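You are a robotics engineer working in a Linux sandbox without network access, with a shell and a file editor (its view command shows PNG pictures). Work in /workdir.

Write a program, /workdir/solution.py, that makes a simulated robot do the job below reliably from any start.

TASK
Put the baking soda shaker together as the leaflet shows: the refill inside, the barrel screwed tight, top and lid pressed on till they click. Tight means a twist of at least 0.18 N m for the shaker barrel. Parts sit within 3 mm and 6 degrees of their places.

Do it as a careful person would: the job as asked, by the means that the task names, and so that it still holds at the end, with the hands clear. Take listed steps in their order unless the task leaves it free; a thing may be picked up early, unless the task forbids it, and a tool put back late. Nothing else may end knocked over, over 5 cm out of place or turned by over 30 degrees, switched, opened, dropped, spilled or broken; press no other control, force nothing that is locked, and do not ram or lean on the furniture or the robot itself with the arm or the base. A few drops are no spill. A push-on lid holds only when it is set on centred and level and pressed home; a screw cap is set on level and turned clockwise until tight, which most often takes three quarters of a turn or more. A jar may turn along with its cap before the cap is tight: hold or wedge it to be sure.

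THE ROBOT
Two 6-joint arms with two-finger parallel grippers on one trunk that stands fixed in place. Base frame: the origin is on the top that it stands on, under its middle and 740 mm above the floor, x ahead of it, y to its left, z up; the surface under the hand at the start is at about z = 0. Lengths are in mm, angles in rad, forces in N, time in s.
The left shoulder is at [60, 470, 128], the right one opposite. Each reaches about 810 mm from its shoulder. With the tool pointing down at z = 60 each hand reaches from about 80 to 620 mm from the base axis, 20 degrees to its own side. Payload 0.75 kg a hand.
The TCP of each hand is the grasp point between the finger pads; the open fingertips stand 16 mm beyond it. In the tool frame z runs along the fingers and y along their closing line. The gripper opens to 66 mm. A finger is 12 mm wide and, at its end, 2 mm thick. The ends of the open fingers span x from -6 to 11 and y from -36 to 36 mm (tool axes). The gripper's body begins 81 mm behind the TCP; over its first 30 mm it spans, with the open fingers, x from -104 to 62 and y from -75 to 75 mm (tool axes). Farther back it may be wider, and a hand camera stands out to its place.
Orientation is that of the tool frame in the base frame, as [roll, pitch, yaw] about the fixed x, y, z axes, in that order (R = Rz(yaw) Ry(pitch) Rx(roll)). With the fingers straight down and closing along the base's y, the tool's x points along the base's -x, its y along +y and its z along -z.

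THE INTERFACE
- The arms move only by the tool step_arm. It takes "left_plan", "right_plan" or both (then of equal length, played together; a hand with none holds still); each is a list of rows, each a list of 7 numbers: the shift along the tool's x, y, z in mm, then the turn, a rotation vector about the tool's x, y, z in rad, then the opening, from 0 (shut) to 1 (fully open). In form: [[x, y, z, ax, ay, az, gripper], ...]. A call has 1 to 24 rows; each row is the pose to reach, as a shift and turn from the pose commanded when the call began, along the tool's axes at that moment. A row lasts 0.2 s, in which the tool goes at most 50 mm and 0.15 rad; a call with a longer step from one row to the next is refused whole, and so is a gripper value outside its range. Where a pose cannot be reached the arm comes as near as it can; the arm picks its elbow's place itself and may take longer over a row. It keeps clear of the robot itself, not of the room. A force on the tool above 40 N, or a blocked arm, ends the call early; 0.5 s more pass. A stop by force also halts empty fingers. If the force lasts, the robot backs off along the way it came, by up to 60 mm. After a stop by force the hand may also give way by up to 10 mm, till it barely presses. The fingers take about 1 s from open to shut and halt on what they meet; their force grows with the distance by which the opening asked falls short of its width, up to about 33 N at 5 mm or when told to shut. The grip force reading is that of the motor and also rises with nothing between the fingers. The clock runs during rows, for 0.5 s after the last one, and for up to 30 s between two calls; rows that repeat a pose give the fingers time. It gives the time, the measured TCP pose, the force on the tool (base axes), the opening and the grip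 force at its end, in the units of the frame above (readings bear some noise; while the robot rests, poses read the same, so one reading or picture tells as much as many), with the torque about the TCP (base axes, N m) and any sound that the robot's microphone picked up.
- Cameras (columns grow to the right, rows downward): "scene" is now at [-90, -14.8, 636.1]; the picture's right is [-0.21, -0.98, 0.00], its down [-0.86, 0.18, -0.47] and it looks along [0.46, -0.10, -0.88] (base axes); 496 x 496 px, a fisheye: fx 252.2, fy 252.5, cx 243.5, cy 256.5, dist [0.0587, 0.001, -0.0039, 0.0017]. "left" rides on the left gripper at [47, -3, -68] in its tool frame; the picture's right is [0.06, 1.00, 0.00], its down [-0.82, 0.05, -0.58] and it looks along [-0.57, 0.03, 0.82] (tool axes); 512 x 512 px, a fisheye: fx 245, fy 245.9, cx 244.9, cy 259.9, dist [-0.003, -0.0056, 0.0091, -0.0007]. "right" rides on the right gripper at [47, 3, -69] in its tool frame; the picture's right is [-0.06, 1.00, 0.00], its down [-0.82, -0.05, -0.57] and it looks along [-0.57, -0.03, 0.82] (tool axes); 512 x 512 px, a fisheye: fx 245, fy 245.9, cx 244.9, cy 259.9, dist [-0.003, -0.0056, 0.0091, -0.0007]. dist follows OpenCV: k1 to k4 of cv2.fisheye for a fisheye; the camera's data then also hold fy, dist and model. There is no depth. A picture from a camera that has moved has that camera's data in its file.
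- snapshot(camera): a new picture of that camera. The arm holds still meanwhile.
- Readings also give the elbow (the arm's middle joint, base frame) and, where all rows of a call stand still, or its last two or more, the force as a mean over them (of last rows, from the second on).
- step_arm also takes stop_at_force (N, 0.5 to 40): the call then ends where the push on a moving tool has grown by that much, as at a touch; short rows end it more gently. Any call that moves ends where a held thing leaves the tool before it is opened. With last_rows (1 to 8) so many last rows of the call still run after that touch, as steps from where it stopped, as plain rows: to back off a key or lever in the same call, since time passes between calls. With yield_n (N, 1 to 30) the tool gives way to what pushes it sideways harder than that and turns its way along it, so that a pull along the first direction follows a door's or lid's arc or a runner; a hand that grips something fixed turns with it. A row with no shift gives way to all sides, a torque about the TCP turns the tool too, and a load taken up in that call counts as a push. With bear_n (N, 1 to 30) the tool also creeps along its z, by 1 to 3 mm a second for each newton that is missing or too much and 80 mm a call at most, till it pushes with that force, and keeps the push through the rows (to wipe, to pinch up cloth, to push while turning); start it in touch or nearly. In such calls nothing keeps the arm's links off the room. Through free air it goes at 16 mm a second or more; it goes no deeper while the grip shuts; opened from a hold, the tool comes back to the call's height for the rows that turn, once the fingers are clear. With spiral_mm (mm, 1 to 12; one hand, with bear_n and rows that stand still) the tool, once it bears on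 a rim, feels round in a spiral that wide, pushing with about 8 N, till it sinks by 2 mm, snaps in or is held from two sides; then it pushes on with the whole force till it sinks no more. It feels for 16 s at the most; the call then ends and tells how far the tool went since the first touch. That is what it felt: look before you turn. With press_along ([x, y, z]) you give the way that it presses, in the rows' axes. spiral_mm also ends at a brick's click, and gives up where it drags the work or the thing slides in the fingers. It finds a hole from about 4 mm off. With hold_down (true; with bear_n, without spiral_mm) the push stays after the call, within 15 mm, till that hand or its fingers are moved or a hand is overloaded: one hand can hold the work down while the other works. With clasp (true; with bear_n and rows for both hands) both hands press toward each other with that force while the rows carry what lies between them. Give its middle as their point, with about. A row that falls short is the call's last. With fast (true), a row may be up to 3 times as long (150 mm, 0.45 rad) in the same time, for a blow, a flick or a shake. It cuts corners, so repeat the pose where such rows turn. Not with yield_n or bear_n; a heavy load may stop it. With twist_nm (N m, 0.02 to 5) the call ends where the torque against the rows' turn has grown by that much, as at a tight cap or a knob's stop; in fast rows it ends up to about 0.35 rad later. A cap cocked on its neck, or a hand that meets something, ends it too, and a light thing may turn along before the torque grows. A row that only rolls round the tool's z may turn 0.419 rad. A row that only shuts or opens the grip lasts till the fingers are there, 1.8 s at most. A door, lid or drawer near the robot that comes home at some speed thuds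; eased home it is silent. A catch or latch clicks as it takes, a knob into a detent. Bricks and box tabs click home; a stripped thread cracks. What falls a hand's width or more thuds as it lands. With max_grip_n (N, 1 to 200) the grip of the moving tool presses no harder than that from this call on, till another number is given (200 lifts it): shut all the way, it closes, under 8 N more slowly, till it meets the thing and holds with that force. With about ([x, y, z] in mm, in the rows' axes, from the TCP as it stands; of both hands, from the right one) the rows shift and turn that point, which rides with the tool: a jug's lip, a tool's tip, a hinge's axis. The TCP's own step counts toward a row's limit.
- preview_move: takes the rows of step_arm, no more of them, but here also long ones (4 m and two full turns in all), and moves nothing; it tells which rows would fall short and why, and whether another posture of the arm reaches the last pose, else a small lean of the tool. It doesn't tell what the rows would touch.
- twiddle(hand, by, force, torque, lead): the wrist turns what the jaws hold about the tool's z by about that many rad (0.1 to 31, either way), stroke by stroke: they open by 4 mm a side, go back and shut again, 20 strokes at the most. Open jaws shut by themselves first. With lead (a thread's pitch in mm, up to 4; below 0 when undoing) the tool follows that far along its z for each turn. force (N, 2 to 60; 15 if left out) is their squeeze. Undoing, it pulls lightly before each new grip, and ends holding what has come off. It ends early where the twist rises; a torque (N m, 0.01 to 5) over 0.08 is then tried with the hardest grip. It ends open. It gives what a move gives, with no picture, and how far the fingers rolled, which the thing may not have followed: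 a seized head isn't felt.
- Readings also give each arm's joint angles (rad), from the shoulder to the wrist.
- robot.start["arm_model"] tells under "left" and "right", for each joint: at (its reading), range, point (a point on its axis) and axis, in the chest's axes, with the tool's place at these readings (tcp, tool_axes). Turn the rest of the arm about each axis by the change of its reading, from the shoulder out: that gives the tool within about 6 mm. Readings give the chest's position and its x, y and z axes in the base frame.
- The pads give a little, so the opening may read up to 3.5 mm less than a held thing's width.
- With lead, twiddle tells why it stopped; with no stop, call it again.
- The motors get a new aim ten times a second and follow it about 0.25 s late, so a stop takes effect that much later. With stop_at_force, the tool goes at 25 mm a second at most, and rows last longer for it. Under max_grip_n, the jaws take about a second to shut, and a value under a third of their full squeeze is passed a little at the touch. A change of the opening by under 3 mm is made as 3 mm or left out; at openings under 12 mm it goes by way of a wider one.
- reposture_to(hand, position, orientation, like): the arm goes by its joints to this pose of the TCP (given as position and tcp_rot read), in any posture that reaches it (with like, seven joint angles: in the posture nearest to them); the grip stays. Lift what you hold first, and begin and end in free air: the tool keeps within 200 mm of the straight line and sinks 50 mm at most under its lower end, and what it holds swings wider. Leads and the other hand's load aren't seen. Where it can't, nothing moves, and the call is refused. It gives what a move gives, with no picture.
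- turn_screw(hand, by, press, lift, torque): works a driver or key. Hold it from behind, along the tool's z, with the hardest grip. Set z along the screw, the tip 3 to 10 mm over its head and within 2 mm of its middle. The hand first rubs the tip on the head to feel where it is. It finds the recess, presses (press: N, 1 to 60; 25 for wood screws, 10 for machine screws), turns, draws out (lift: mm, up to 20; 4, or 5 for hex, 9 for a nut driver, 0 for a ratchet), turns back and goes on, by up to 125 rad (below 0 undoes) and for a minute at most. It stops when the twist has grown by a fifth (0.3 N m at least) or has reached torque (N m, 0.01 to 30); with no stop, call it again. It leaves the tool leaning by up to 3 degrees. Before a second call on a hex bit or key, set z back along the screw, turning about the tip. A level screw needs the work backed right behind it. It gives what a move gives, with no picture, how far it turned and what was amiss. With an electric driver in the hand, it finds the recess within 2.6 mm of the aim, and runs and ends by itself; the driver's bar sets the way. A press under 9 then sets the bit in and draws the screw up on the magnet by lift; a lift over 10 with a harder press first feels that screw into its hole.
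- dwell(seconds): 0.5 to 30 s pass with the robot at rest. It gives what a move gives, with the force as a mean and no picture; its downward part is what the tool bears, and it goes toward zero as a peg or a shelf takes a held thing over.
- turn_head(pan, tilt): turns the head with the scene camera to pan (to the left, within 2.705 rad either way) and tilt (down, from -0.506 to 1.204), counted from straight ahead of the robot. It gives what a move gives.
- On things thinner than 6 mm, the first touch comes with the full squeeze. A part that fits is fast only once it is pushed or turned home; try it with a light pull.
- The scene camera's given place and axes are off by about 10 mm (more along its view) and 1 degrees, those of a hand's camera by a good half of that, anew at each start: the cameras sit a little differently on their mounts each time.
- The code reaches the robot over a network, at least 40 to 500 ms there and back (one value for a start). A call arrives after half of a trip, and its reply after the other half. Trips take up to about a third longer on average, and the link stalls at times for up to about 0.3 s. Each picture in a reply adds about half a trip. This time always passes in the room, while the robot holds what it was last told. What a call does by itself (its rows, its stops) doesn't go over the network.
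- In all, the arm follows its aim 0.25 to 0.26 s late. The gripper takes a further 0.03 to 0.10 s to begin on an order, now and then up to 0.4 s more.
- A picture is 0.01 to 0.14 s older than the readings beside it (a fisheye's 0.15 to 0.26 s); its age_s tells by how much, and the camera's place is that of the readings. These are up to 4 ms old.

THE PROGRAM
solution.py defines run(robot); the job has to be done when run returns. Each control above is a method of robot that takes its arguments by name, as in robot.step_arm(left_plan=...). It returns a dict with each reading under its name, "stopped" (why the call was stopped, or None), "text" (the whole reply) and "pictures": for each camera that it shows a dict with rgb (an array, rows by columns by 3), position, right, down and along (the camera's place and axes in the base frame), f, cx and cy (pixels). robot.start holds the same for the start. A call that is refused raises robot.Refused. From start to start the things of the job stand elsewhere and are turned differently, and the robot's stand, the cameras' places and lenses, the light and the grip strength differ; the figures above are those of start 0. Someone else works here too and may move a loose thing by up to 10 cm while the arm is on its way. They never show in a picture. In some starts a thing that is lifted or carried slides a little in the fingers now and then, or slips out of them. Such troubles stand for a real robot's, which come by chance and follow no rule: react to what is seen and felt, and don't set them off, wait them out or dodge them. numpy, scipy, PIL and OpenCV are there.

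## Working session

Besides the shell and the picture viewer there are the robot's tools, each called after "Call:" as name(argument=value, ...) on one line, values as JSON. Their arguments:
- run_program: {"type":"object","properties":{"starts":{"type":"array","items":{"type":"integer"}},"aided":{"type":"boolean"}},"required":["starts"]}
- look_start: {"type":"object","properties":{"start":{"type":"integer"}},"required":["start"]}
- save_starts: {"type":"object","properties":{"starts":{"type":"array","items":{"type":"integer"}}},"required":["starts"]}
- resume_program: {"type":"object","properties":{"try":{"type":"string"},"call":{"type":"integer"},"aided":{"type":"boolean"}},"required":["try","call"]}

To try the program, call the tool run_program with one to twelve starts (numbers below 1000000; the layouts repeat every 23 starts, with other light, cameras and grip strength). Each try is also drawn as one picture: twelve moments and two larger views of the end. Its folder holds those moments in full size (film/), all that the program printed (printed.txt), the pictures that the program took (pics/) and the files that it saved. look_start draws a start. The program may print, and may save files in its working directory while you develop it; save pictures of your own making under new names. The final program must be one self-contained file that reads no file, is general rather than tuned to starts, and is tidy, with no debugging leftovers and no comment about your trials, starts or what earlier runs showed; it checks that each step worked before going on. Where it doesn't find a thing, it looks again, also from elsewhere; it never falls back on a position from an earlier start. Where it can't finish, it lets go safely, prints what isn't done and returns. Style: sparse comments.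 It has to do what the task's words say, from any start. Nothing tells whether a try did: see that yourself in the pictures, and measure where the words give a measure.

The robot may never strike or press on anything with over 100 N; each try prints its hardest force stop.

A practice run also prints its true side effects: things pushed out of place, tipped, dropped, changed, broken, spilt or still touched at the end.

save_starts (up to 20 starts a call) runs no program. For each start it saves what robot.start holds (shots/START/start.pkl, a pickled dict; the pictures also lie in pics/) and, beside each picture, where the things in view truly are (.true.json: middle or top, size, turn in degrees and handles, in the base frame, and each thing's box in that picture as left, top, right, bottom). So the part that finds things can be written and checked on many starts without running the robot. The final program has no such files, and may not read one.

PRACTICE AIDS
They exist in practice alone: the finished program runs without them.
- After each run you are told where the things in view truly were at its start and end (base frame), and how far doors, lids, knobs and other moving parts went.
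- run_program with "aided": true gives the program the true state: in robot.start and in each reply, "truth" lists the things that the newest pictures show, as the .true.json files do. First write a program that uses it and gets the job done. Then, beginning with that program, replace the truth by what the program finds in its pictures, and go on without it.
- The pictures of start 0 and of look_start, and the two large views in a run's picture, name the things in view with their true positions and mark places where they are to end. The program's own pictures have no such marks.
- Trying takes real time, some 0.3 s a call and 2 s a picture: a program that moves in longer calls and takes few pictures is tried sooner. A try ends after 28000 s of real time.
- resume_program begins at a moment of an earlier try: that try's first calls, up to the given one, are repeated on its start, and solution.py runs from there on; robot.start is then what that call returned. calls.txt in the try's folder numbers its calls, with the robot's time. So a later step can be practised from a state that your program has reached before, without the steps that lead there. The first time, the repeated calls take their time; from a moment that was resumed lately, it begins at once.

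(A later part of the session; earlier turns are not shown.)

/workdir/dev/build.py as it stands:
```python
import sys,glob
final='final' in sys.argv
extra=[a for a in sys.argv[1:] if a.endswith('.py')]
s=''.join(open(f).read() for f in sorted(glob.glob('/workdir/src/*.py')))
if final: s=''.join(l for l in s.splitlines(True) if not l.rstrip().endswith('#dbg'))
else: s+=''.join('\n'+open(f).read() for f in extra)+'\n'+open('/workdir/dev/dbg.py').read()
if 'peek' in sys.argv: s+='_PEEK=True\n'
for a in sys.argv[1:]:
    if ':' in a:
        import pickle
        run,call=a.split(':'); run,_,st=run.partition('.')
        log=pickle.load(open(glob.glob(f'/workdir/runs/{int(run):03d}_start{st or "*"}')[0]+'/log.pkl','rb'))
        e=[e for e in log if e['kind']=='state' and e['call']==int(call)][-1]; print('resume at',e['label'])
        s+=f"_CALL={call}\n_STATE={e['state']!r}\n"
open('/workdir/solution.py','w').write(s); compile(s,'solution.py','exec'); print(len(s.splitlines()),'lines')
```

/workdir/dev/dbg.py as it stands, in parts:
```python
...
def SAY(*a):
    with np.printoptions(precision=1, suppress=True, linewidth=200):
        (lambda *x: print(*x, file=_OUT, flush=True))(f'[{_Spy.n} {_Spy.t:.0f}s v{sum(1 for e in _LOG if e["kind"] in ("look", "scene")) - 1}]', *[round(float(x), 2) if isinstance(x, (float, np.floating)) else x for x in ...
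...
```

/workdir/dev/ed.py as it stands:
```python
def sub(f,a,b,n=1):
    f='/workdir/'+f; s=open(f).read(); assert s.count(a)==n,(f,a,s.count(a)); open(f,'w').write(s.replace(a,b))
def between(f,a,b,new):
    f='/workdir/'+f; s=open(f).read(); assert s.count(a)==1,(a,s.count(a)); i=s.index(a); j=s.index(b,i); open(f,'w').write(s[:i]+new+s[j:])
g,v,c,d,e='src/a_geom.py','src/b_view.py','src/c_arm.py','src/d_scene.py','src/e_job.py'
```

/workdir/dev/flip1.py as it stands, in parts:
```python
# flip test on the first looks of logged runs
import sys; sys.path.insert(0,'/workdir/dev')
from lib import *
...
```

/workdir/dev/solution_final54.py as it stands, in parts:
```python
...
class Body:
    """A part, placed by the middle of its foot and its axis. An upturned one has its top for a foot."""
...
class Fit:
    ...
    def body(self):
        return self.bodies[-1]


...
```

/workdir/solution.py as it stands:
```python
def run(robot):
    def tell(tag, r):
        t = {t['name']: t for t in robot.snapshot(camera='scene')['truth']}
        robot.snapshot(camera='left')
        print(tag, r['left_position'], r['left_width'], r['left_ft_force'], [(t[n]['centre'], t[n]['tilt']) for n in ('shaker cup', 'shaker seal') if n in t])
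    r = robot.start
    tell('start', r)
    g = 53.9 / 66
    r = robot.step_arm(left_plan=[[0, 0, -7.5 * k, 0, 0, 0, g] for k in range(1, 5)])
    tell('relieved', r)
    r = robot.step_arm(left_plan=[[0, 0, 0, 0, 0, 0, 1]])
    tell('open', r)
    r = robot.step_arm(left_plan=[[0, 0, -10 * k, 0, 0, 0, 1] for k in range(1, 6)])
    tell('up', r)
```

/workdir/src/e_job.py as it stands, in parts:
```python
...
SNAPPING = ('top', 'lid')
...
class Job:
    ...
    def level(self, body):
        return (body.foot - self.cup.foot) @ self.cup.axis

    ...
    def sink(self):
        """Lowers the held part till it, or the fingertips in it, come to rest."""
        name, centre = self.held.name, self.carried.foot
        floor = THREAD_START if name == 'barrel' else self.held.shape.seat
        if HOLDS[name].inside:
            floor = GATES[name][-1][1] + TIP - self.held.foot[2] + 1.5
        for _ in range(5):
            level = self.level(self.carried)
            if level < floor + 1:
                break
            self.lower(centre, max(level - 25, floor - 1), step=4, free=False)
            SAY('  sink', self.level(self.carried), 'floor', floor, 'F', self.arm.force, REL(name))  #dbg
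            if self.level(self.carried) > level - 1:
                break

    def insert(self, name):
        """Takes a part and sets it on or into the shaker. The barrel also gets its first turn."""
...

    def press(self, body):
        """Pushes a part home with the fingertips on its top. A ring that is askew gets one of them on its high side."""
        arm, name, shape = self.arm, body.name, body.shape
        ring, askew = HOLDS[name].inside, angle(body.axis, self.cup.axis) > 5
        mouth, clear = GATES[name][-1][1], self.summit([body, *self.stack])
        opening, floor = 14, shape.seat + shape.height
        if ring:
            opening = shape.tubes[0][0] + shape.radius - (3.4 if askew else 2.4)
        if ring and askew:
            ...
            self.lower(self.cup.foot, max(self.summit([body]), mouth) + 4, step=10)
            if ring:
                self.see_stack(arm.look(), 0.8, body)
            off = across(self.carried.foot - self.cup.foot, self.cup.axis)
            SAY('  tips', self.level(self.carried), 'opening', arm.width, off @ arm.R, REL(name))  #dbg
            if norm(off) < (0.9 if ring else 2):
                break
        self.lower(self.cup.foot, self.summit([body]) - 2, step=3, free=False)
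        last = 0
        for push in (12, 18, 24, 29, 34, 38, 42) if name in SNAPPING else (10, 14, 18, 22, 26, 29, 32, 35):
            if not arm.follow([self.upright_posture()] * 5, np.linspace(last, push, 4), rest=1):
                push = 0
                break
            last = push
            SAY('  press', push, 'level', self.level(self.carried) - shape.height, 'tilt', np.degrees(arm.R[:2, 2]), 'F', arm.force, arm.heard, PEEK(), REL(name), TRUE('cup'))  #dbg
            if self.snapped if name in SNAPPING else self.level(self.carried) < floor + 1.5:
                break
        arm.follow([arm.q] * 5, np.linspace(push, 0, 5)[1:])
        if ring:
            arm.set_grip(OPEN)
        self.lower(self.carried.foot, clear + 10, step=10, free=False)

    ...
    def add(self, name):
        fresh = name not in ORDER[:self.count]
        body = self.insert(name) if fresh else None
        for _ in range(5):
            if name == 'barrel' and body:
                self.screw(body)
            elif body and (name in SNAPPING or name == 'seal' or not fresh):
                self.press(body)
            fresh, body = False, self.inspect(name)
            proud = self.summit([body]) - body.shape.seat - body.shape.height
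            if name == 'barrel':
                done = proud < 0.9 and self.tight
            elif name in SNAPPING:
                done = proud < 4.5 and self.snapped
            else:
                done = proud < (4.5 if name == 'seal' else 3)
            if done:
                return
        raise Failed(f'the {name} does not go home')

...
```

View /tmp/a.png

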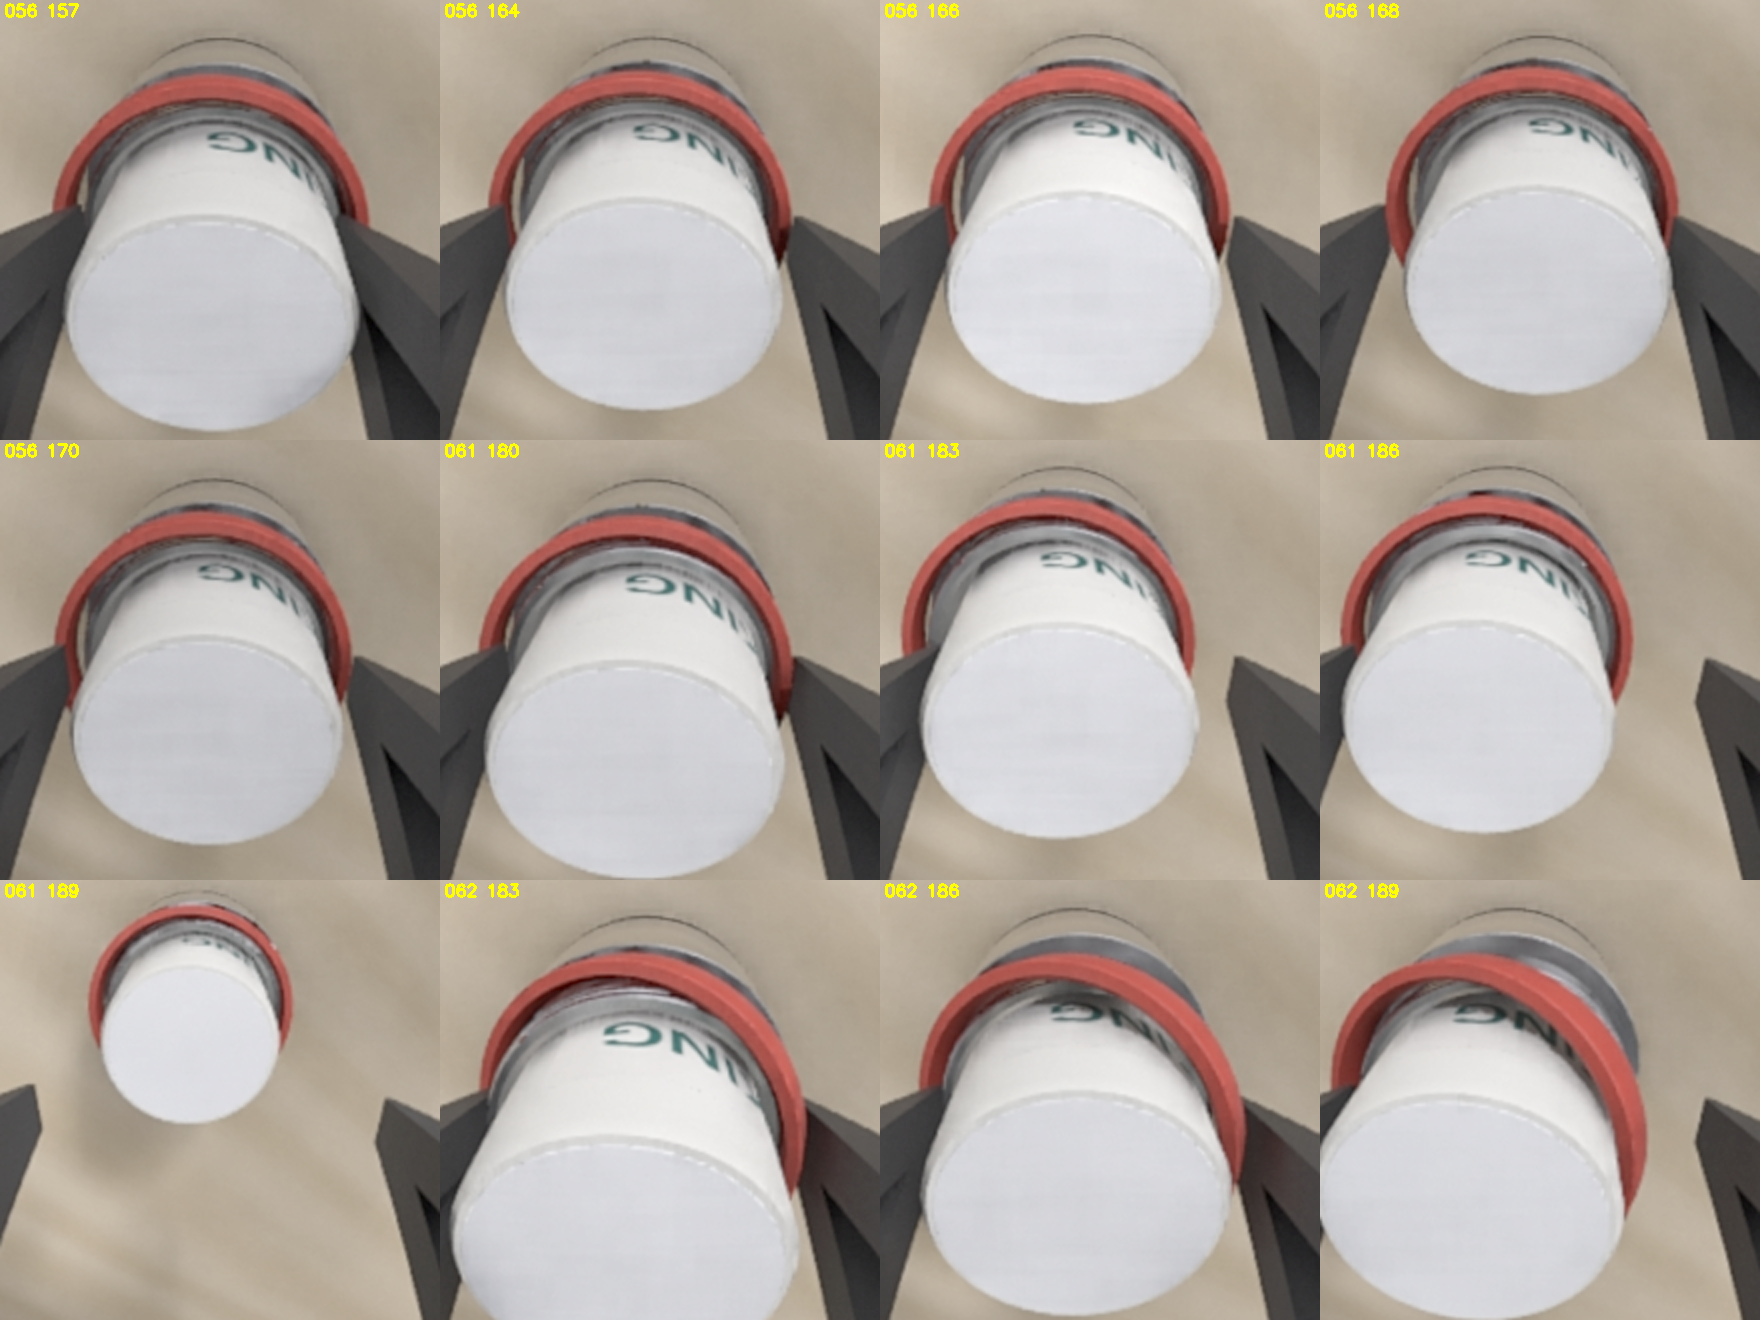

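```bash
cd /workdir && cat > /tmp/e4.py <<'EOF'
import sys; sys.path.insert(0,'/workdir/dev')
from ed import *
sub(e,"    def press(self, body):","    def press(self, body, firm):")
sub(e,"""        last = 0
        for push in (12""","""        last, level = 0, np.inf
        for push in (12""")
sub(e,"""            last = push
""","""            last, before, level = push, level, self.level(self.carried)
""")
sub(e,"""            if self.snapped if name in SNAPPING else self.level(self.carried) < floor + 1.5:
""","""            # A part that does not yield to a firm push is home, askew, or missed by a fingertip.
            stalled = push >= firm and level > before - 1
            if self.snapped if name in SNAPPING else stalled or level < floor + 1.5:
""")
sub(e,"""        for _ in range(5):
            if name == 'barrel' and body:""","""        for firm in (22, 22, 26, 29, 35, 35):
            if name == 'barrel' and body:""")
sub(e,"                self.press(body)\n","                self.press(body, firm)\n")
EOF
python3 /tmp/e4.py; sed -n '/def seal_clings/,/def give_up/p' src/e_job.py; cat dev/dryall.sh; time bash dev/dryall.sh 2>&1 | tail -30
```

```text
    def seal_clings(self):
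        """Whether the parked hand sees so much red round a fingertip that the seal must hang on it."""
        self.park()
        view = self.arm.look()
        tips = [Body('seal', np.array([PAD, side * OPEN / 2, TIP]), -UP) for side in (1, -1)]
        reds = [(Tint(view, self.arm.from_tool(tip)).values > 0).sum() for tip in tips]
        SAY('  reds', self.arm.side, reds)  #dbg
        return max(reds) > 260

    def wipe(self, depth):
        """Brings the seal down on the board, and closes the fingers there to draw them off it."""
        arm, spot = self.arm, self.free_spot(self.cup.foot) + TIP * UP
        R = downward(arm.bearing(spot))
        self.fallen.add('seal')
        self.travel(spot + 150 * UP, R)
        arm.move(spot + 70 * UP, R)
        with suppress(Dropped):
            arm.move(spot - depth * UP, R, step=5, free=False)
            SAY('  wiping', arm.p, arm.force, PEEK())  #dbg
            arm.set_grip(20)
        SAY('  wiping', arm.p, arm.force, arm.width, PEEK())  #dbg
        arm.set_grip(PAST_REFILL)
        SAY('  wiping', arm.p, arm.force, arm.width, PEEK())  #dbg
        arm.move(spot + 70 * UP, R, step=10, free=False)
        arm.set_grip(OPEN)

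    def wipe_off_seal(self):
        for arm in self.arms:
            self.use(arm)
            for depth in (0, 3, 6):
                if not self.seal_clings():
                    break
                self.wipe(depth)

    def step(self, name):
        """Does one step of the leaflet, taking stock and trying again after each mishap."""
        error = None
        for arm in self.arms:
            arm.heard = ''
        for _ in range(7):
            try:
                if error:
                    self.back_off(error)
                    if name == 'seal' and self.cup and not self.held:
                        self.wipe_off_seal()
                if error or name not in self.parts:
                    self.survey(name)
                if self.held:
                    self.set_aside()
                if self.count == 1 and norm(self.cup.foot - self.site) > 25:
                    self.parts['cup'], self.cup, self.count = self.cup, None, 0
                self.set_cup()
                if name != 'cup':
                    self.add(name)
                return
            except (Failed, ValueError, self.robot.Refused) as mishap:
                SAY('FAILED', name, repr(mishap))  #dbg
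                error = mishap
        raise error

    def give_up(self, error):
cd /workdir; (OMP_NUM_THREADS=1 python3 dev/dry.py $(seq 0 11) "$@" > /tmp/d1 2>&1 & OMP_NUM_THREADS=1 python3 dev/dry.py $(seq 12 22) "$@" > /tmp/d2 2>&1; wait; cat /tmp/d1 /tmp/d2 | cut -c1-250)
0 ok site [210.  -1.] picks 9 rows 1353 tight [] meet [] leans [] [] 11s
1 ok site [250.   1.] picks 10 rows 1350 tight [] meet [] leans [('lid', '17.2')] [] 12s
2 ok site [210.  -0.] picks 9 rows 1261 tight [] meet [] leans [] [] 11s
3 ok site [200.  10.] picks 8 rows 1178 tight [] meet [] leans [] [] 10s
4 ok site [200.  -0.] picks 8 rows 1173 tight [] meet [] leans [] [] 10s
5 ok site [250.  -0.] picks 10 rows 1344 tight [] meet [] leans [('refill', '54.4')] [] 12s
6 ok site [210.  -0.] picks 9 rows 1292 tight [] meet [] leans [] [] 11s
7 ok site [210.   1.] picks 10 rows 1415 tight [] meet [] leans [('band', '17.2')] [] 10s
8 ok site [290.   0.] picks 8 rows 1167 tight [] meet [] leans [] [] 10s
9 ok site [210.   1.] picks 10 rows 1389 tight [(5.2, 'barrel')] meet [] leans [] [] 12s
10 ok site [270.   1.] picks 8 rows 1214 tight [] meet [] leans [] [] 11s
11 ok site [210.  30.] picks 8 rows 1199 tight [] meet [] leans [] [] 10s
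12 ok site [290.  -0.] picks 10 rows 1328 tight [] meet [] leans [('refill', '54.4')] [] 11s
13 ok site [240.  -1.] picks 9 rows 1311 tight [] meet [] leans [] [] 13s
14 ok site [210.  20.] picks 9 rows 1347 tight [] meet [] leans [] [] 11s
15 ok site [230.   0.] picks 9 rows 1272 tight [] meet [] leans [] [] 11s
16 ok site [210.   1.] picks 9 rows 1336 tight [] meet [] leans [] [] 10s
17 ok site [260.  -0.] picks 9 rows 1281 tight [] meet [] leans [('sieve', '17.2')] [] 11s
18 ok site [270.  -0.] picks 9 rows 1223 tight [] meet [] leans [] [] 11s
19 ok site [230.  -1.] picks 9 rows 1279 tight [] meet [] leans [] [] 11s
20 ok site [290.  -0.] picks 10 rows 1348 tight [(9.4, 'refill')] meet [] leans [('refill', '63.0')] [] 11s
21 ok site [210.  -1.] picks 9 rows 1296 tight [] meet [] leans [] [] 10s
22 ok site [210. -10.] picks 9 rows 1348 tight [] meet [] leans [] [] 12s
real	2m11.954s
user	4m13.561s
sys	0m0.142s
```

```bash
cd /workdir && cat > dev/chaos2.py <<'EOF'
_press = Job.press
def _bad_press(self, body, firm):
    global FINGERTIPS
    if body.name != 'seal' or getattr(self, 'spoilt', 0):
        return _press(self, body, firm)
    self.spoilt = 1
    rng = np.random.default_rng(int(abs(self.robot.start['left_position'][0]) * 10 + abs(self.robot.start['right_position'][0]) * 100))
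    off, firm = rng.choice([-1, 1]) * rng.uniform(2.2, 3.4), rng.choice([22, 35])
    SAY('CHAOS', off, firm)
    keep, FINGERTIPS = FINGERTIPS, Body('cup', np.array([PAD, off, TIP]), -UP)
    try:
        return _press(self, body, firm)
    finally:
        FINGERTIPS = keep
Job.press = _bad_press
EOF
python3 dev/build.py dev/chaos2.py; cat dev/sum.sh
```

```text
1890 lines
cd /workdir; for d in runs/$(printf %03d $1)_start*; do echo "== $d  snaps $(grep -c "< step_arm .*heard: snap" $d/say.txt) insp $(grep -c INSPECT $d/say.txt) gates $(grep -c ' gate ' $d/say.txt) picks $(grep -c gripped $d/say.txt) twiststop $(grep -c 'torque grew' $d/say.txt)"; grep "FAILED\|  < \|Traceback" $d/say.txt | grep -v "\['heard: snap'\]\|torque grew" | cut -c1-190; done
```

Call:
run_program(starts=[92,93,94,95,96,97,98,99,100,101,102,1144], aided=true)

```text
start 92: the program ran to its end; ended at 728 s after 542 calls; force stops 0; side effects: none; picture: runs/063_start92/film.png
truly, at the start (base frame, mm): shaker cup middle [171.0, 228.0, 38.0], turned 101.0 degrees; baking soda refill middle [218.0, -161.0, 50.0], turned 105.0 degrees; shaker seal middle [297.0, 363.0, 13.0], turned 167.0 degrees; grip band middle [147.0, -49.0, 20.0], turned 49.0 degrees; lump sieve middle [314.0, 83.0, 17.0], turned 38.0 degrees; shaker barrel middle [130.0, 107.0, 29.0], turned -39.0 degrees; sprinkler top middle [225.0, -271.0, 25.0], turned 156.0 degrees; shaker lid middle [142.0, -140.0, 11.0], turned -18.0 degrees
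truly, at the end (base frame, mm): shaker cup middle [227.0, -7.0, 38.0], turned -4.0 degrees; baking soda refill middle [227.0, -7.0, 55.0], turned -23.0 degrees; shaker seal middle [226.0, -7.0, 53.0], turned -165.0 degrees; grip band middle [227.0, -7.0, 84.0], turned 12.0 degrees; lump sieve middle [227.0, -7.0, 115.0], turned 115.0 degrees; shaker barrel middle [227.0, -7.0, 86.0], turned -32.0 degrees; sprinkler top middle [227.0, -7.0, 119.0], turned 87.0 degrees; shaker lid middle [227.0, -7.0, 133.0], turned 136.0 degrees
real 937 cpu 89

start 93: the program ran to its end; ended at 684 s after 519 calls; force stops 0; side effects: none; picture: runs/063_start93/film.png
truly, at the start (base frame, mm): shaker cup middle [321.0, -17.0, 38.0], turned 39.0 degrees; baking soda refill middle [215.0, -13.0, 50.0], turned 127.0 degrees; shaker seal middle [332.0, 158.0, 13.0], turned -112.0 degrees; grip band middle [267.0, -166.0, 23.0], turned 76.0 degrees; lump sieve middle [322.0, -361.0, 17.0], turned 162.0 degrees; shaker barrel middle [147.0, 170.0, 35.0], turned -142.0 degrees; sprinkler top middle [19.0, -189.0, 16.0], turned -14.0 degrees; shaker lid middle [107.0, -14.0, 6.0], turned -90.0 degrees; shaker board middle [370.0, -70.0, 5.0], turned -90.0 degrees
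truly, at the end (base frame, mm): shaker cup middle [249.0, -3.0, 38.0], turned 49.0 degrees; shaker seal middle [249.0, -2.0, 53.0], turned -33.0 degrees; grip band middle [249.0, -2.0, 84.0], turned -3.0 degrees; shaker barrel middle [249.0, -3.0, 86.0], turned -113.0 degrees; sprinkler top middle [249.0, -3.0, 119.0], turned -148.0 degrees; shaker lid middle [249.0, -3.0, 133.0], turned 38.0 degrees
real 913 cpu 84

start 94: the program ran to its end; ended at 774 s after 573 calls; force stops 0; side effects: none; picture: runs/063_start94/film.png
truly, at the start (base frame, mm): shaker cup middle [146.0, 59.0, 35.0], turned -55.0 degrees; baking soda refill middle [210.0, 314.0, 50.0], turned -78.0 degrees; shaker seal middle [197.0, 150.0, 13.0], turned 106.0 degrees; grip band middle [268.0, 39.0, 23.0], turned -75.0 degrees; lump sieve middle [160.0, -163.0, 15.0], turned -95.0 degrees; shaker barrel middle [302.0, 147.0, 38.0], turned 10.0 degrees; sprinkler top middle [248.0, -339.0, 25.0], turned 61.0 degrees; shaker lid middle [306.0, -118.0, 15.0], turned 23.0 degrees; shaker board middle [370.0, 30.0, 5.0], turned -90.0 degrees; shaker leaflet middle [678.0, -4.0, 133.0], turned -90.0 degrees
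truly, at the end (base frame, mm): shaker cup middle [213.0, -2.0, 38.0], turned -138.0 degrees; baking soda refill middle [214.0, -2.0, 55.0], turned -5.0 degrees; shaker seal middle [213.0, -1.0, 53.0], turned -161.0 degrees; grip band middle [213.0, -3.0, 84.0], turned 17.0 degrees; lump sieve middle [213.0, -2.0, 115.0], turned -131.0 degrees; shaker barrel middle [213.0, -2.0, 86.0], turned 84.0 degrees; sprinkler top middle [213.0, -2.0, 119.0], turned -6.0 degrees; shaker lid middle [213.0, -2.0, 133.0], turned -64.0 degrees
real 982 cpu 96

start 95: the program ran to its end; ended at 751 s after 480 calls; force stops 0; side effects: none; picture: runs/063_start95/film.png
truly, at the start (base frame, mm): shaker cup middle [167.0, 25.0, 38.0], turned 63.0 degrees; baking soda refill middle [201.0, 297.0, 50.0], turned -173.0 degrees; shaker seal middle [289.0, 154.0, 13.0], turned -13.0 degrees; grip band middle [312.0, -413.0, 22.0], turned -92.0 degrees; lump sieve middle [299.0, -84.0, 17.0], turned -2.0 degrees; shaker barrel middle [192.0, 148.0, 38.0], turned -34.0 degrees; sprinkler top middle [203.0, -320.0, 25.0], turned -117.0 degrees; shaker lid middle [269.0, -229.0, 15.0], turned -14.0 degrees; shaker board middle [354.0, -6.0, 5.0], turned -89.0 degrees; shaker leaflet middle [680.0, -82.0, 133.0], turned -90.0 degrees
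truly, at the end (base frame, mm): shaker cup middle [217.0, 18.0, 38.0], turned 11.0 degrees; baking soda refill middle [218.0, 18.0, 55.0], turned -146.0 degrees; shaker seal middle [218.0, 19.0, 53.0], turned 8.0 degrees; grip band middle [217.0, 18.0, 84.0], turned -34.0 degrees; shaker barrel middle [217.0, 18.0, 86.0], turned -4.0 degrees; sprinkler top middle [217.0, 18.0, 119.0], turned 162.0 degrees; shaker lid middle [217.0, 18.0, 133.0], turned -94.0 degrees
real 975 cpu 83

start 96: the program ran to its end; ended at 562 s after 418 calls; force stops 0; side effects: none; picture: runs/063_start96/film.png
truly, at the start (base frame, mm): shaker cup middle [303.0, 27.0, 38.0], turned 103.0 degrees; baking soda refill middle [169.0, 335.0, 50.0], turned -80.0 degrees; shaker seal middle [310.0, 398.0, 13.0], turned -132.0 degrees; grip band middle [286.0, -215.0, 23.0], turned -22.0 degrees; lump sieve middle [185.0, -293.0, 17.0], turned -16.0 degrees; shaker barrel middle [66.0, 146.0, 29.0], turned 170.0 degrees; sprinkler top middle [309.0, -126.0, 25.0], turned -76.0 degrees; shaker lid middle [158.0, -206.0, 15.0], turned 34.0 degrees; shaker board middle [362.0, 37.0, 5.0], turned -91.0 degrees; shaker leaflet middle [680.0, 29.0, 133.0], turned -91.0 degrees
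truly, at the end (base frame, mm): shaker cup middle [205.0, 10.0, 38.0], turned 81.0 degrees; baking soda refill middle [205.0, 9.0, 55.0], turned -30.0 degrees; shaker seal middle [205.0, 10.0, 53.0], turned -92.0 degrees; grip band middle [206.0, 10.0, 84.0], turned -99.0 degrees; lump sieve middle [204.0, 9.0, 115.0], turned -99.0 degrees; shaker barrel middle [205.0, 10.0, 86.0], turned -116.0 degrees; sprinkler top middle [205.0, 10.0, 119.0], turned -159.0 degrees; shaker lid middle [205.0, 10.0, 133.0], turned 2.0 degrees
real 791 cpu 71

start 97: the program ran to its end; ended at 855 s after 491 calls; force stops 0; side effects: none; picture: runs/063_start97/film.png
truly, at the start (base frame, mm): shaker cup middle [305.0, 149.0, 38.0], turned -113.0 degrees; baking soda refill middle [102.0, 130.0, 21.0], turned -93.0 degrees; shaker seal middle [248.0, 264.0, 13.0], turned 31.0 degrees; grip band middle [207.0, 44.0, 23.0], turned -158.0 degrees; lump sieve middle [145.0, -95.0, 12.0], turned -132.0 degrees; shaker barrel middle [331.0, 491.0, 38.0], turned 69.0 degrees; sprinkler top middle [303.0, -279.0, 23.0], turned -60.0 degrees; shaker lid middle [193.0, -180.0, 15.0], turned -147.0 degrees; shaker board middle [370.0, 130.0, 5.0], turned -90.0 degrees; shaker leaflet middle [683.0, 159.0, 133.0], turned -90.0 degrees
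truly, at the end (base frame, mm): shaker cup middle [243.0, 12.0, 38.0], turned 173.0 degrees; baking soda refill middle [243.0, 12.0, 55.0], turned -80.0 degrees; shaker seal middle [243.0, 12.0, 53.0], turned 50.0 degrees; grip band middle [243.0, 12.0, 84.0], turned -57.0 degrees; lump sieve middle [243.0, 11.0, 115.0], turned -163.0 degrees; shaker barrel middle [243.0, 12.0, 86.0], turned 28.0 degrees; sprinkler top middle [243.0, 12.0, 119.0], turned -179.0 degrees; shaker lid middle [243.0, 12.0, 133.0], turned 111.0 degrees; shaker board middle [370.0, 130.0, 5.0], turned -90.0 degrees
real 1023 cpu 81

start 98: the program ran to its end; ended at 645 s after 438 calls; force stops 0; side effects: none; picture: runs/063_start98/film.png
truly, at the start (base frame, mm): shaker cup middle [317.0, 341.0, 38.0], turned 94.0 degrees; baking soda refill middle [270.0, 241.0, 50.0], turned -147.0 degrees; shaker seal middle [191.0, 348.0, 13.0], turned -105.0 degrees; grip band middle [217.0, 12.0, 23.0], turned 4.0 degrees; lump sieve middle [293.0, -354.0, 17.0], turned 160.0 degrees; shaker barrel middle [152.0, 254.0, 36.0], turned -176.0 degrees; sprinkler top middle [206.0, -259.0, 25.0], turned -158.0 degrees; shaker lid middle [189.0, -160.0, 15.0], turned -153.0 degrees; shaker board middle [367.0, 42.0, 5.0], turned -90.0 degrees; shaker leaflet middle [677.0, 30.0, 133.0], turned -90.0 degrees
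truly, at the end (base frame, mm): shaker cup middle [216.0, 18.0, 38.0], turned 21.0 degrees; baking soda refill middle [216.0, 18.0, 55.0], turned -94.0 degrees; shaker seal middle [216.0, 18.0, 53.0], turned -56.0 degrees; grip band middle [215.0, 17.0, 84.0], turned 107.0 degrees; lump sieve middle [215.0, 17.0, 115.0], turned 31.0 degrees; shaker barrel middle [216.0, 18.0, 86.0], turned 4.0 degrees; sprinkler top middle [216.0, 18.0, 119.0], turned 115.0 degrees; shaker lid middle [216.0, 18.0, 133.0], turned 107.0 degrees
real 878 cpu 75

start 99: the program ran to its end; ended at 732 s after 547 calls; force stops 0; side effects: none; picture: runs/063_start99/film.png
truly, at the start (base frame, mm): shaker cup middle [148.0, -104.0, 35.0], turned -15.0 degrees; baking soda refill middle [290.0, -80.0, 50.0], turned -126.0 degrees; shaker seal middle [231.0, 382.0, 13.0], turned 82.0 degrees; grip band middle [47.0, -100.0, 14.0], turned -116.0 degrees; lump sieve middle [155.0, 20.0, 14.0], turned 121.0 degrees; shaker barrel middle [272.0, 289.0, 38.0], turned 148.0 degrees; sprinkler top middle [284.0, -241.0, 25.0], turned 74.0 degrees; shaker lid middle [258.0, -351.0, 15.0], turned -95.0 degrees; shaker board middle [370.0, 30.0, 5.0], turned -90.0 degrees; shaker leaflet middle [677.0, 30.0, 133.0], turned -90.0 degrees
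truly, at the end (base frame, mm): shaker cup middle [205.0, 26.0, 38.0], turned -6.0 degrees; shaker seal middle [206.0, 27.0, 53.0], turned 76.0 degrees; grip band middle [205.0, 27.0, 84.0], turned -88.0 degrees; lump sieve middle [204.0, 26.0, 115.0], turned 150.0 degrees; shaker barrel middle [205.0, 26.0, 86.0], turned 145.0 degrees; sprinkler top middle [205.0, 26.0, 119.0], turned -1.0 degrees; shaker lid middle [205.0, 26.0, 133.0], turned -157.0 degrees
real 941 cpu 87

start 100: the program ran to its end; ended at 670 s after 472 calls; force stops 0; side effects: none; picture: runs/063_start100/film.png
truly, at the start (base frame, mm): shaker cup middle [286.0, -11.0, 38.0], turned 106.0 degrees; baking soda refill middle [236.0, 195.0, 50.0], turned 55.0 degrees; shaker seal middle [238.0, 300.0, 13.0], turned -13.0 degrees; grip band middle [204.0, -402.0, 23.0], turned -145.0 degrees; lump sieve middle [119.0, -165.0, 8.0], turned 8.0 degrees; shaker barrel middle [139.0, 81.0, 34.0], turned 22.0 degrees; sprinkler top middle [319.0, -413.0, 25.0], turned -34.0 degrees; shaker lid middle [161.0, -51.0, 14.0], turned -123.0 degrees; shaker board middle [370.0, -70.0, 5.0], turned -90.0 degrees; shaker leaflet middle [677.0, -70.0, 133.0], turned -90.0 degrees
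truly, at the end (base frame, mm): shaker cup middle [296.0, -3.0, 38.0], turned 94.0 degrees; baking soda refill middle [296.0, -4.0, 55.0], turned 139.0 degrees; shaker seal middle [296.0, -2.0, 53.0], turned 60.0 degrees; grip band middle [296.0, -3.0, 84.0], turned 148.0 degrees; lump sieve middle [296.0, -3.0, 115.0], turned -113.0 degrees; shaker barrel middle [296.0, -3.0, 86.0], turned 40.0 degrees; sprinkler top middle [296.0, -3.0, 119.0], turned -89.0 degrees; shaker lid middle [296.0, -3.0, 133.0], turned -161.0 degrees
real 895 cpu 82

start 101: the program ran to its end; ended at 857 s after 546 calls; force stops 0; side effects: none; picture: runs/063_start101/film.png
truly, at the start (base frame, mm): shaker cup middle [171.0, -265.0, 38.0], turned 156.0 degrees; baking soda refill middle [268.0, 97.0, 50.0], turned -27.0 degrees; shaker seal middle [224.0, 321.0, 13.0], turned -122.0 degrees; grip band middle [264.0, 9.0, 23.0], turned 30.0 degrees; lump sieve middle [49.0, -122.0, 8.0], turned -96.0 degrees; shaker barrel middle [106.0, -32.0, 29.0], turned 48.0 degrees; sprinkler top middle [314.0, -101.0, 25.0], turned 127.0 degrees; shaker lid middle [160.0, 58.0, 14.0], turned -11.0 degrees; shaker board middle [370.0, 30.0, 5.0], turned -90.0 degrees; shaker leaflet middle [677.0, 30.0, 133.0], turned -90.0 degrees
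truly, at the end (base frame, mm): shaker cup middle [216.0, -10.0, 38.0], turned -136.0 degrees; shaker seal middle [216.0, -9.0, 53.0], turned -44.0 degrees; grip band middle [216.0, -11.0, 84.0], turned -39.0 degrees; shaker barrel middle [216.0, -10.0, 86.0], turned -74.0 degrees; sprinkler top middle [216.0, -10.0, 119.0], turned 40.0 degrees; shaker lid middle [216.0, -10.0, 133.0], turned 79.0 degrees
real 1033 cpu 89

start 102: the program ran to its end; ended at 835 s after 571 calls; force stops 0; side effects: none; picture: runs/063_start102/film.png
truly, at the start (base frame, mm): shaker cup middle [276.0, -10.0, 38.0], turned -45.0 degrees; baking soda refill middle [168.0, -16.0, 50.0], turned 135.0 degrees; shaker seal middle [312.0, 119.0, 13.0], turned -85.0 degrees; grip band middle [175.0, -325.0, 23.0], turned 161.0 degrees; lump sieve middle [248.0, -146.0, 17.0], turned -109.0 degrees; shaker barrel middle [213.0, 206.0, 38.0], turned -101.0 degrees; sprinkler top middle [155.0, -100.0, 23.0], turned 116.0 degrees; shaker lid middle [317.0, -387.0, 15.0], turned -105.0 degrees; shaker board middle [368.0, -62.0, 5.0], turned -90.0 degrees; shaker leaflet middle [683.0, -85.0, 133.0], turned -91.0 degrees
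truly, at the end (base frame, mm): shaker cup middle [255.0, 11.0, 38.0], turned -61.0 degrees; baking soda refill middle [255.0, 11.0, 55.0], turned -94.0 degrees; shaker seal middle [254.0, 10.0, 53.0], turned -1.0 degrees; grip band middle [255.0, 11.0, 84.0], turned 72.0 degrees; lump sieve middle [255.0, 11.0, 115.0], turned -171.0 degrees; shaker barrel middle [255.0, 11.0, 86.0], turned -24.0 degrees; sprinkler top middle [255.0, 11.0, 119.0], turned 88.0 degrees; shaker lid middle [255.0, 11.0, 133.0], turned -159.0 degrees
real 1001 cpu 95

start 1144: the program ran to its end; ended at 606 s after 453 calls; force stops 0; side effects: none; picture: runs/063_start1144/film.png
truly, at the start (base frame, mm): shaker cup middle [297.0, 128.0, 38.0], turned -170.0 degrees; baking soda refill middle [201.0, 96.0, 50.0], turned 71.0 degrees; shaker seal middle [207.0, 324.0, 13.0], turned 52.0 degrees; grip band middle [218.0, -153.0, 23.0], turned -114.0 degrees; lump sieve middle [40.0, -102.0, 8.0], turned -148.0 degrees; shaker barrel middle [311.0, 405.0, 38.0], turned 20.0 degrees; sprinkler top middle [293.0, -356.0, 25.0], turned 36.0 degrees; shaker lid middle [139.0, -66.0, 12.0], turned -157.0 degrees; shaker board middle [358.0, 10.0, 5.0], turned -90.0 degrees; shaker leaflet middle [677.0, 30.0, 133.0], turned -90.0 degrees
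truly, at the end (base frame, mm): shaker cup middle [269.0, -9.0, 38.0], turned 174.0 degrees; baking soda refill middle [268.0, -9.0, 55.0], turned 176.0 degrees; shaker seal middle [269.0, -8.0, 53.0], turned 128.0 degrees; grip band middle [269.0, -8.0, 84.0], turned 142.0 degrees; lump sieve middle [270.0, -8.0, 115.0], turned -136.0 degrees; shaker barrel middle [269.0, -9.0, 86.0], turned -43.0 degrees; sprinkler top middle [269.0, -9.0, 119.0], turned -27.0 degrees; shaker lid middle [269.0, -9.0, 133.0], turned 166.0 degrees
real 814 cpu 75
```

```bash
cd /workdir; bash dev/sum.sh 63; for d in runs/063_*; do echo "$d: $(grep CHAOS $d/say.txt | cut -d' ' -f5-) :: $(awk '/CHECK seal/{f=1} /CHECK barrel/{f=0} f && /  press /{for(i=1;i<=NF;i++){if($i=="press")p=$(i+1); if($i=="level")l=$(i+1); if($i ~ /^t[0-9]+\)$/ && !t){t=$i}}; printf "%s:%.0f%s ",p,l,t; t=""} f&&/INSPECT/{printf "| "} f&&/reds/{printf "R "} f&&/wiping/{printf "W"}' $d/say.txt)"; done
```

```text
== runs/063_start100  snaps 2 insp 11 gates 25 picks 8 twiststop 1
== runs/063_start101  snaps 2 insp 11 gates 23 picks 10 twiststop 1
== runs/063_start102  snaps 2 insp 14 gates 20 picks 8 twiststop 1
[157 227s v44] FAILED seal Failed('the shaker is not where it was')
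[304 438s v75] FAILED seal Failed('the seal does not go home')
== runs/063_start1144  snaps 2 insp 9 gates 21 picks 9 twiststop 1
== runs/063_start92  snaps 2 insp 10 gates 22 picks 9 twiststop 1
[204 258s v56] FAILED seal Failed('the shaker is not where it was')
[453 603s v111] FAILED top Failed('the top is not where it was')
== runs/063_start93  snaps 2 insp 9 gates 21 picks 10 twiststop 1
[363 486s v95] FAILED sieve Failed('the sieve is not where it was')
== runs/063_start94  snaps 2 insp 11 gates 25 picks 10 twiststop 1
[124 159s v38]   < step_arm ['stopped in row 4 (left hand): the held thing left the tool; the commanded pose is now the measured one']
[124 159s v38] FAILED refill Dropped('it slipped out of the fingers')
== runs/063_start95  snaps 2 insp 9 gates 23 picks 9 twiststop 0
[352 564s v92]   < step_arm ['stopped in row 4 (right hand): the held thing left the tool; the commanded pose is now the measured one']
[352 564s v92] FAILED sieve Dropped('it slipped out of the fingers')
== runs/063_start96  snaps 2 insp 8 gates 22 picks 8 twiststop 1
== runs/063_start97  snaps 2 insp 9 gates 21 picks 10 twiststop 0
== runs/063_start98  snaps 2 insp 8 gates 23 picks 9 twiststop 1
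== runs/063_start99  snaps 2 insp 9 gates 24 picks 11 twiststop 0
[397 543s v101] FAILED sieve Failed('the sieve is not where it was')
runs/063_start100: -2.87 22 :: 10:51t1) 14:50t2) 18:50t1) 22:50t2) | 10:55t18) 14:50t9) | 10:51t9) | 10:59t18) 14:55t12) 18:51t7) | 10:51t6) 14:47t1) 18:44t0) 22:41t0) | 
runs/063_start101: -3.36 22 :: 10:51t6) 14:51t6) 18:51t6) 22:51t6) | 10:51t18) 14:51t18) 18:51t18) 22:51t18) | 10:54t18) 14:51t18) | 10:55t15) 14:53t12) 18:50t10) | 10:46t6) 14:44t3) 18:41t3) | 
runs/063_start102: 2.44 22 :: 10:51t4) 14:51t4) 18:51t4) 22:51t4) R R | 10:55t10) 14:51t2) | 10:57t8) 14:51t2) | 10:57t14) 14:53t1) 18:52t1) 22:52t1) 26:52t2) 29:52t1) | 10:58t15) 14:58t15) 18:54t11) 22:51t7) | 10:51t7) 14:51t7) 18:51t7) 22:51t7) 26:51t7) 29:51t7) 32:51t7) 35:51t7) | R R | 10:49t5) 14:45t1) 18:42t1) 22:41t0) | 
runs/063_start1144: -3.0 35 :: 10:52t2) 14:52t3) 18:52t2) 22:52t2) 26:52t2) 29:52t2) 32:52t2) 35:52t2) | 10:56t15) 14:52t12) 18:51t10) | 10:46t10) 14:45t8) 18:41t1) | 
runs/063_start92: -2.58 35 :: 10:52t1) 14:52t1) 18:52t1) 22:51t1) 26:51t1) 29:51t1) 32:51t1) 35:51t1) R R | 10:59t18) 14:58t18) 18:54t13) 22:51t13) | 10:53t12) 14:50t8) 18:44t5) 22:40t1) | 
runs/063_start93: -2.76 22 :: 10:51t1) 14:50t2) 18:50t2) 22:50t2) | 10:54t8) 14:52t6) 18:50t3) | 10:48t2) 14:48t1) 18:47t1) 22:42t0) 26:40t0) | 
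runs/063_start94: -2.4 35 :: 10:52t2) 14:51t3) 18:51t3) 22:51t3) 26:51t3) 29:51t3) 32:51t2) 35:51t2) | 10:54t16) 14:52t16) 18:51t16) | 10:48t16) 14:42t16) 18:41t16) | 10:54t13) 14:53t11) 18:52t10) 22:52t10) 26:52t10) 29:52t10) | 10:51t7) 14:49t6) 18:45t1) 22:42t0) 26:42t0) 29:42t0) 32:42t0) 35:42t0) | 
runs/063_start95: 2.27 35 :: 10:52t3) 14:47t8) 18:43t14) 22:42t14) 26:42t14) 29:41t14) | 10:49t13) 14:47t13) 18:42t13) 22:42t14) | 10:49t6) 14:45t3) 18:42t1) 22:41t0) | 
runs/063_start96: -2.2 35 :: 10:51t4) 14:51t4) 18:51t4) 22:51t4) 26:51t4) 29:51t4) 32:51t4) 35:50t4) | 10:51t0) 14:50t0) 18:47t3) 22:43t3) 26:41t0) | 
runs/063_start97: 2.8 35 :: 10:54t2) 14:52t2) 18:52t2) 22:52t2) 26:52t3) 29:52t2) 32:52t2) 35:52t2) | 10:55t4) 14:52t0) 18:52t0) 22:52t0) | 10:52t0) 14:51t0) 18:49t1) 22:43t1) 26:42t0) 29:42t0) | 
runs/063_start98: 3.04 35 :: 10:54t1) 14:53t1) 18:51t1) 22:50t1) 26:50t1) 29:50t1) 32:50t1) 35:50t1) | 10:50t0) 14:50t0) 18:47t1) 22:41t1) | 
runs/063_start99: 2.64 22 :: 10:52t3) 14:51t3) 18:51t4) 22:51t3) | 10:57t14) 14:54t11) 18:52t8) 22:52t8) | 10:50t6) 14:48t3) 18:45t1) 22:40t0) | 
```

```bash
cd /workdir && for s in 95 97 99 96; do echo == $s; grep "  screw\|torque grew" runs/063_start$s/say.txt | tail -6 | cut -c1-230; done
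```

```text
== 95
[278 440s v76]   screw -0.95 level 49.44 tilt [-0.1  0.5] F [ 0.6 -1.4 18.6] T [0.19, -0.18, 0.04]  R(0,0,50.0 t0) T(202,7,88 t0 y-54) T(202,7,38 t0 y73)
[279 442s v76]   screw -2.2 level 48.73 tilt [0.  0.4] F [ 1.9 -7.  21.1] T [0.31, -0.16, -0.01]  R(0,0,49.0 t0) T(202,7,87 t0 y-126) T(202,7,38 t0 y72)
[280 444s v76]   screw -2.75 level 48.43 tilt [-0.   0.5] F [-0.5  2.2 16.3] T [-0.12, -0.24, 0.06]  R(0,0,49.0 t0) T(202,7,87 t0 y-157) T(202,7,38 t0 y72)
[299 478s v78]   screw 1.57 level 47.74 tilt [-0.2  0.1] F [ 1.8 -7.5 22. ] T [0.25, -0.16, 0.0]  R(0,0,49.0 t0) T(202,8,87 t0 y131) T(202,8,38 t0 y72)
[300 481s v78]   screw 0.34 level 47.04 tilt [-0.3  0.3] F [ 2.  -8.  19.7] T [0.28, -0.07, 0.23]  R(0,0,48.0 t0) T(202,8,86 t0 y60) T(202,8,38 t0 y72)
[301 486s v78]   screw -0.88 level 45.59 tilt [0.3 1.3] F [-0.4 12.6 16.3] T [-0.43, -0.56, 0.32]  R(1,0,48.0 t0) T(218,17,86 t0 y-3) T(217,17,38 t0 y11)
== 97
[320 554s v83]   screw -0.94 level 50.0 tilt [0. 0.] F [-1.  -0.6 19.5] T [-0.26, -0.03, 0.04]  R(0,0,50.0 t0) T(240,10,88 t0 y-19) T(240,10,38 t0 y-121)
[321 557s v83]   screw -2.19 level 49.44 tilt [-0.2 -0. ] F [-1.   1.3 16.3] T [-0.52, -0.06, 0.01]  R(0,0,49.0 t0) T(240,10,87 t0 y-91) T(240,10,38 t0 y-121)
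[322 558s v83]   screw -2.74 level 49.14 tilt [-0.2  0.2] F [ 0.4 -0.9 18.1] T [-0.36, 0.06, 0.06]  R(0,0,49.0 t0) T(240,10,87 t0 y-122) T(240,10,38 t0 y-121)
[338 593s v85]   screw 1.56 level 49.44 tilt [0.  0.1] F [ 0.1 -3.  21.4] T [-0.17, 0.08, 0.1]  R(0,-1,49.0 t0) T(240,10,87 t0 y166) T(240,11,38 t0 y-121)
[339 596s v85]   screw 0.34 level 48.64 tilt [-0. -0.] F [-2.5  6.7 16.6] T [-0.7, 0.13, 0.3]  R(0,0,48.0 t0) T(240,10,86 t0 y96) T(240,10,38 t0 y-121)
[340 600s v85]   screw -0.87 level 48.68 tilt [0.2 0.4] F [ 0.2  1.7 20.2] T [-0.11, 0.03, 0.5]  R(0,0,48.0 t0) T(243,12,86 t0 y29) T(243,12,38 t0 y173)
== 99
[302 406s v80]   screw -0.92 level 50.55 tilt [0.  0.4] F [ 1.  -2.8 21.6] T [0.15, 0.13, 0.08]  R(0,0,50.0 t0) T(201,27,88 t0 y100) T(201,27,38 t0 y61)
[303 408s v80]   screw -2.18 level 50.06 tilt [0.1 0.2] F [ 0.5 -1.4 20.6] T [0.17, 0.08, 0.07]  R(0,0,49.0 t0) T(201,27,87 t0 y28) T(201,27,38 t0 y61)
[304 410s v80]   screw -2.74 level 49.75 tilt [0.1 0.3] F [-0.5  0.7 19.6] T [-0.12, -0.09, 0.09]  R(0,0,49.0 t0) T(201,27,87 t0 y-4) T(201,27,38 t0 y61)
[322 440s v82]   screw 1.59 level 48.82 tilt [-0.3  0.4] F [ 0.1  0.2 22.6] T [-0.29, 0.03, 0.13]  R(0,0,49.0 t0) T(202,27,87 t0 y-76) T(202,27,38 t0 y60)
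[323 442s v82]   screw 0.36 level 48.28 tilt [-0.4  0.9] F [-0.1  0.  23.7] T [0.22, 0.09, 0.29]  R(0,-1,48.0 t0) T(202,26,86 t0 y-147) T(202,27,38 t0 y60)
[324 445s v82]   screw -0.85 level 45.26 tilt [-0.1  0.9] F [ 0.   1.3 17.5] T [-0.04, 0.0, 0.46]  R(0,0,48.0 t0) T(205,27,86 t0 y146) T(205,27,38 t0 y-5)
== 96
[249 331s v69]   screw -2.27 level 47.92 tilt [-0.3  0.2] F [-1.1  2.5 14.9] T [-0.41, -0.18, 0.03]  R(0,0,50.0 t0) T(205,11,88 t0 y81) T(205,11,38 t0 y90)
[250 332s v69]   screw -2.69 level 47.72 tilt [-0.2  0.2] F [-0.2 -2.4 17. ] T [-0.1, -0.11, 0.06]  R(1,0,49.0 t0) T(206,11,87 t0 y58) T(205,11,38 t0 y90)
[266 361s v71]   screw 1.49 level 48.33 tilt [-0.1  0.1] F [-1.6  2.7 16.9] T [-0.31, -0.17, 0.03]  R(0,0,49.0 t0) T(205,11,87 t0 y-15) T(205,11,38 t0 y90)
[267 364s v71]   screw 0.23 level 47.76 tilt [-0.1  0.2] F [ 1.5 -5.3 23.8] T [0.42, -0.03, 0.02]  R(0,0,48.0 t0) T(206,11,86 t0 y-87) T(206,11,38 t0 y90)
[268 366s v71]   < step_arm ['stopped in row 5 (left hand): the torque grew by the amount asked; the commanded pose is now the measured one']
[268 366s v71]   screw -0.29 level 47.06 tilt [-0.2  0.2] F [-0.9  5.  -2.6] T [-0.36, -0.02, -0.05]  R(0,0,48.0 t0) T(205,11,86 t0 y-116) T(205,11,38 t0 y82)
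```

```bash
cd /workdir && python3 dev/build.py final && cp solution.py dev/solution_final64.py && cp -r src /tmp/src_run64 && awk 'length>120' solution.py | wc -l; grep -n "SAY\|TRACE\|dbg\|PEEK\|CHECK\|open(" solution.py; python3 -m pyflakes solution.py 2>&1 | head; grep -n "^ *#" solution.py
```

```text
1755 lines
0
python3.13: No module named pyflakes
493:# The mix of log red, green and blue that marks a part, and by how much it has to exceed that of the grey fingers.
548:# Edges of one finger in the tool frame, with y counted from the half opening: far edge, tip, outer edge.
557:# Likely errors of an arm's readings: six joint offsets, shift and tilt of the tool, shift of the base.
788:# Log colour to brightness, red over green, green over blue.
790:# Mean and spread of these and of the grain: for the parts against the table, and for the bare top in light and shade.
945:# Side play of the parts in the shaker, and for each the parts that it has to pass, with the height of its foot there.
950:# Where a hand looks at the cup from: its roll, its shifts back and aside, and the gap under its fingertips.
999:    # The other hand has more room if the camera is not on the side of the free end.
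1041:    # Getting about
1116:    # Finding the parts
1168:    # Picking up and putting down
1236:        # The fingers widen toward the hand, so their opening tells how deep they are in the seal.
1376:    # The place for the shaker
1433:    # Building it
1596:            # A part that does not yield to a firm push is home, askew, or missed by a fingertip.
```

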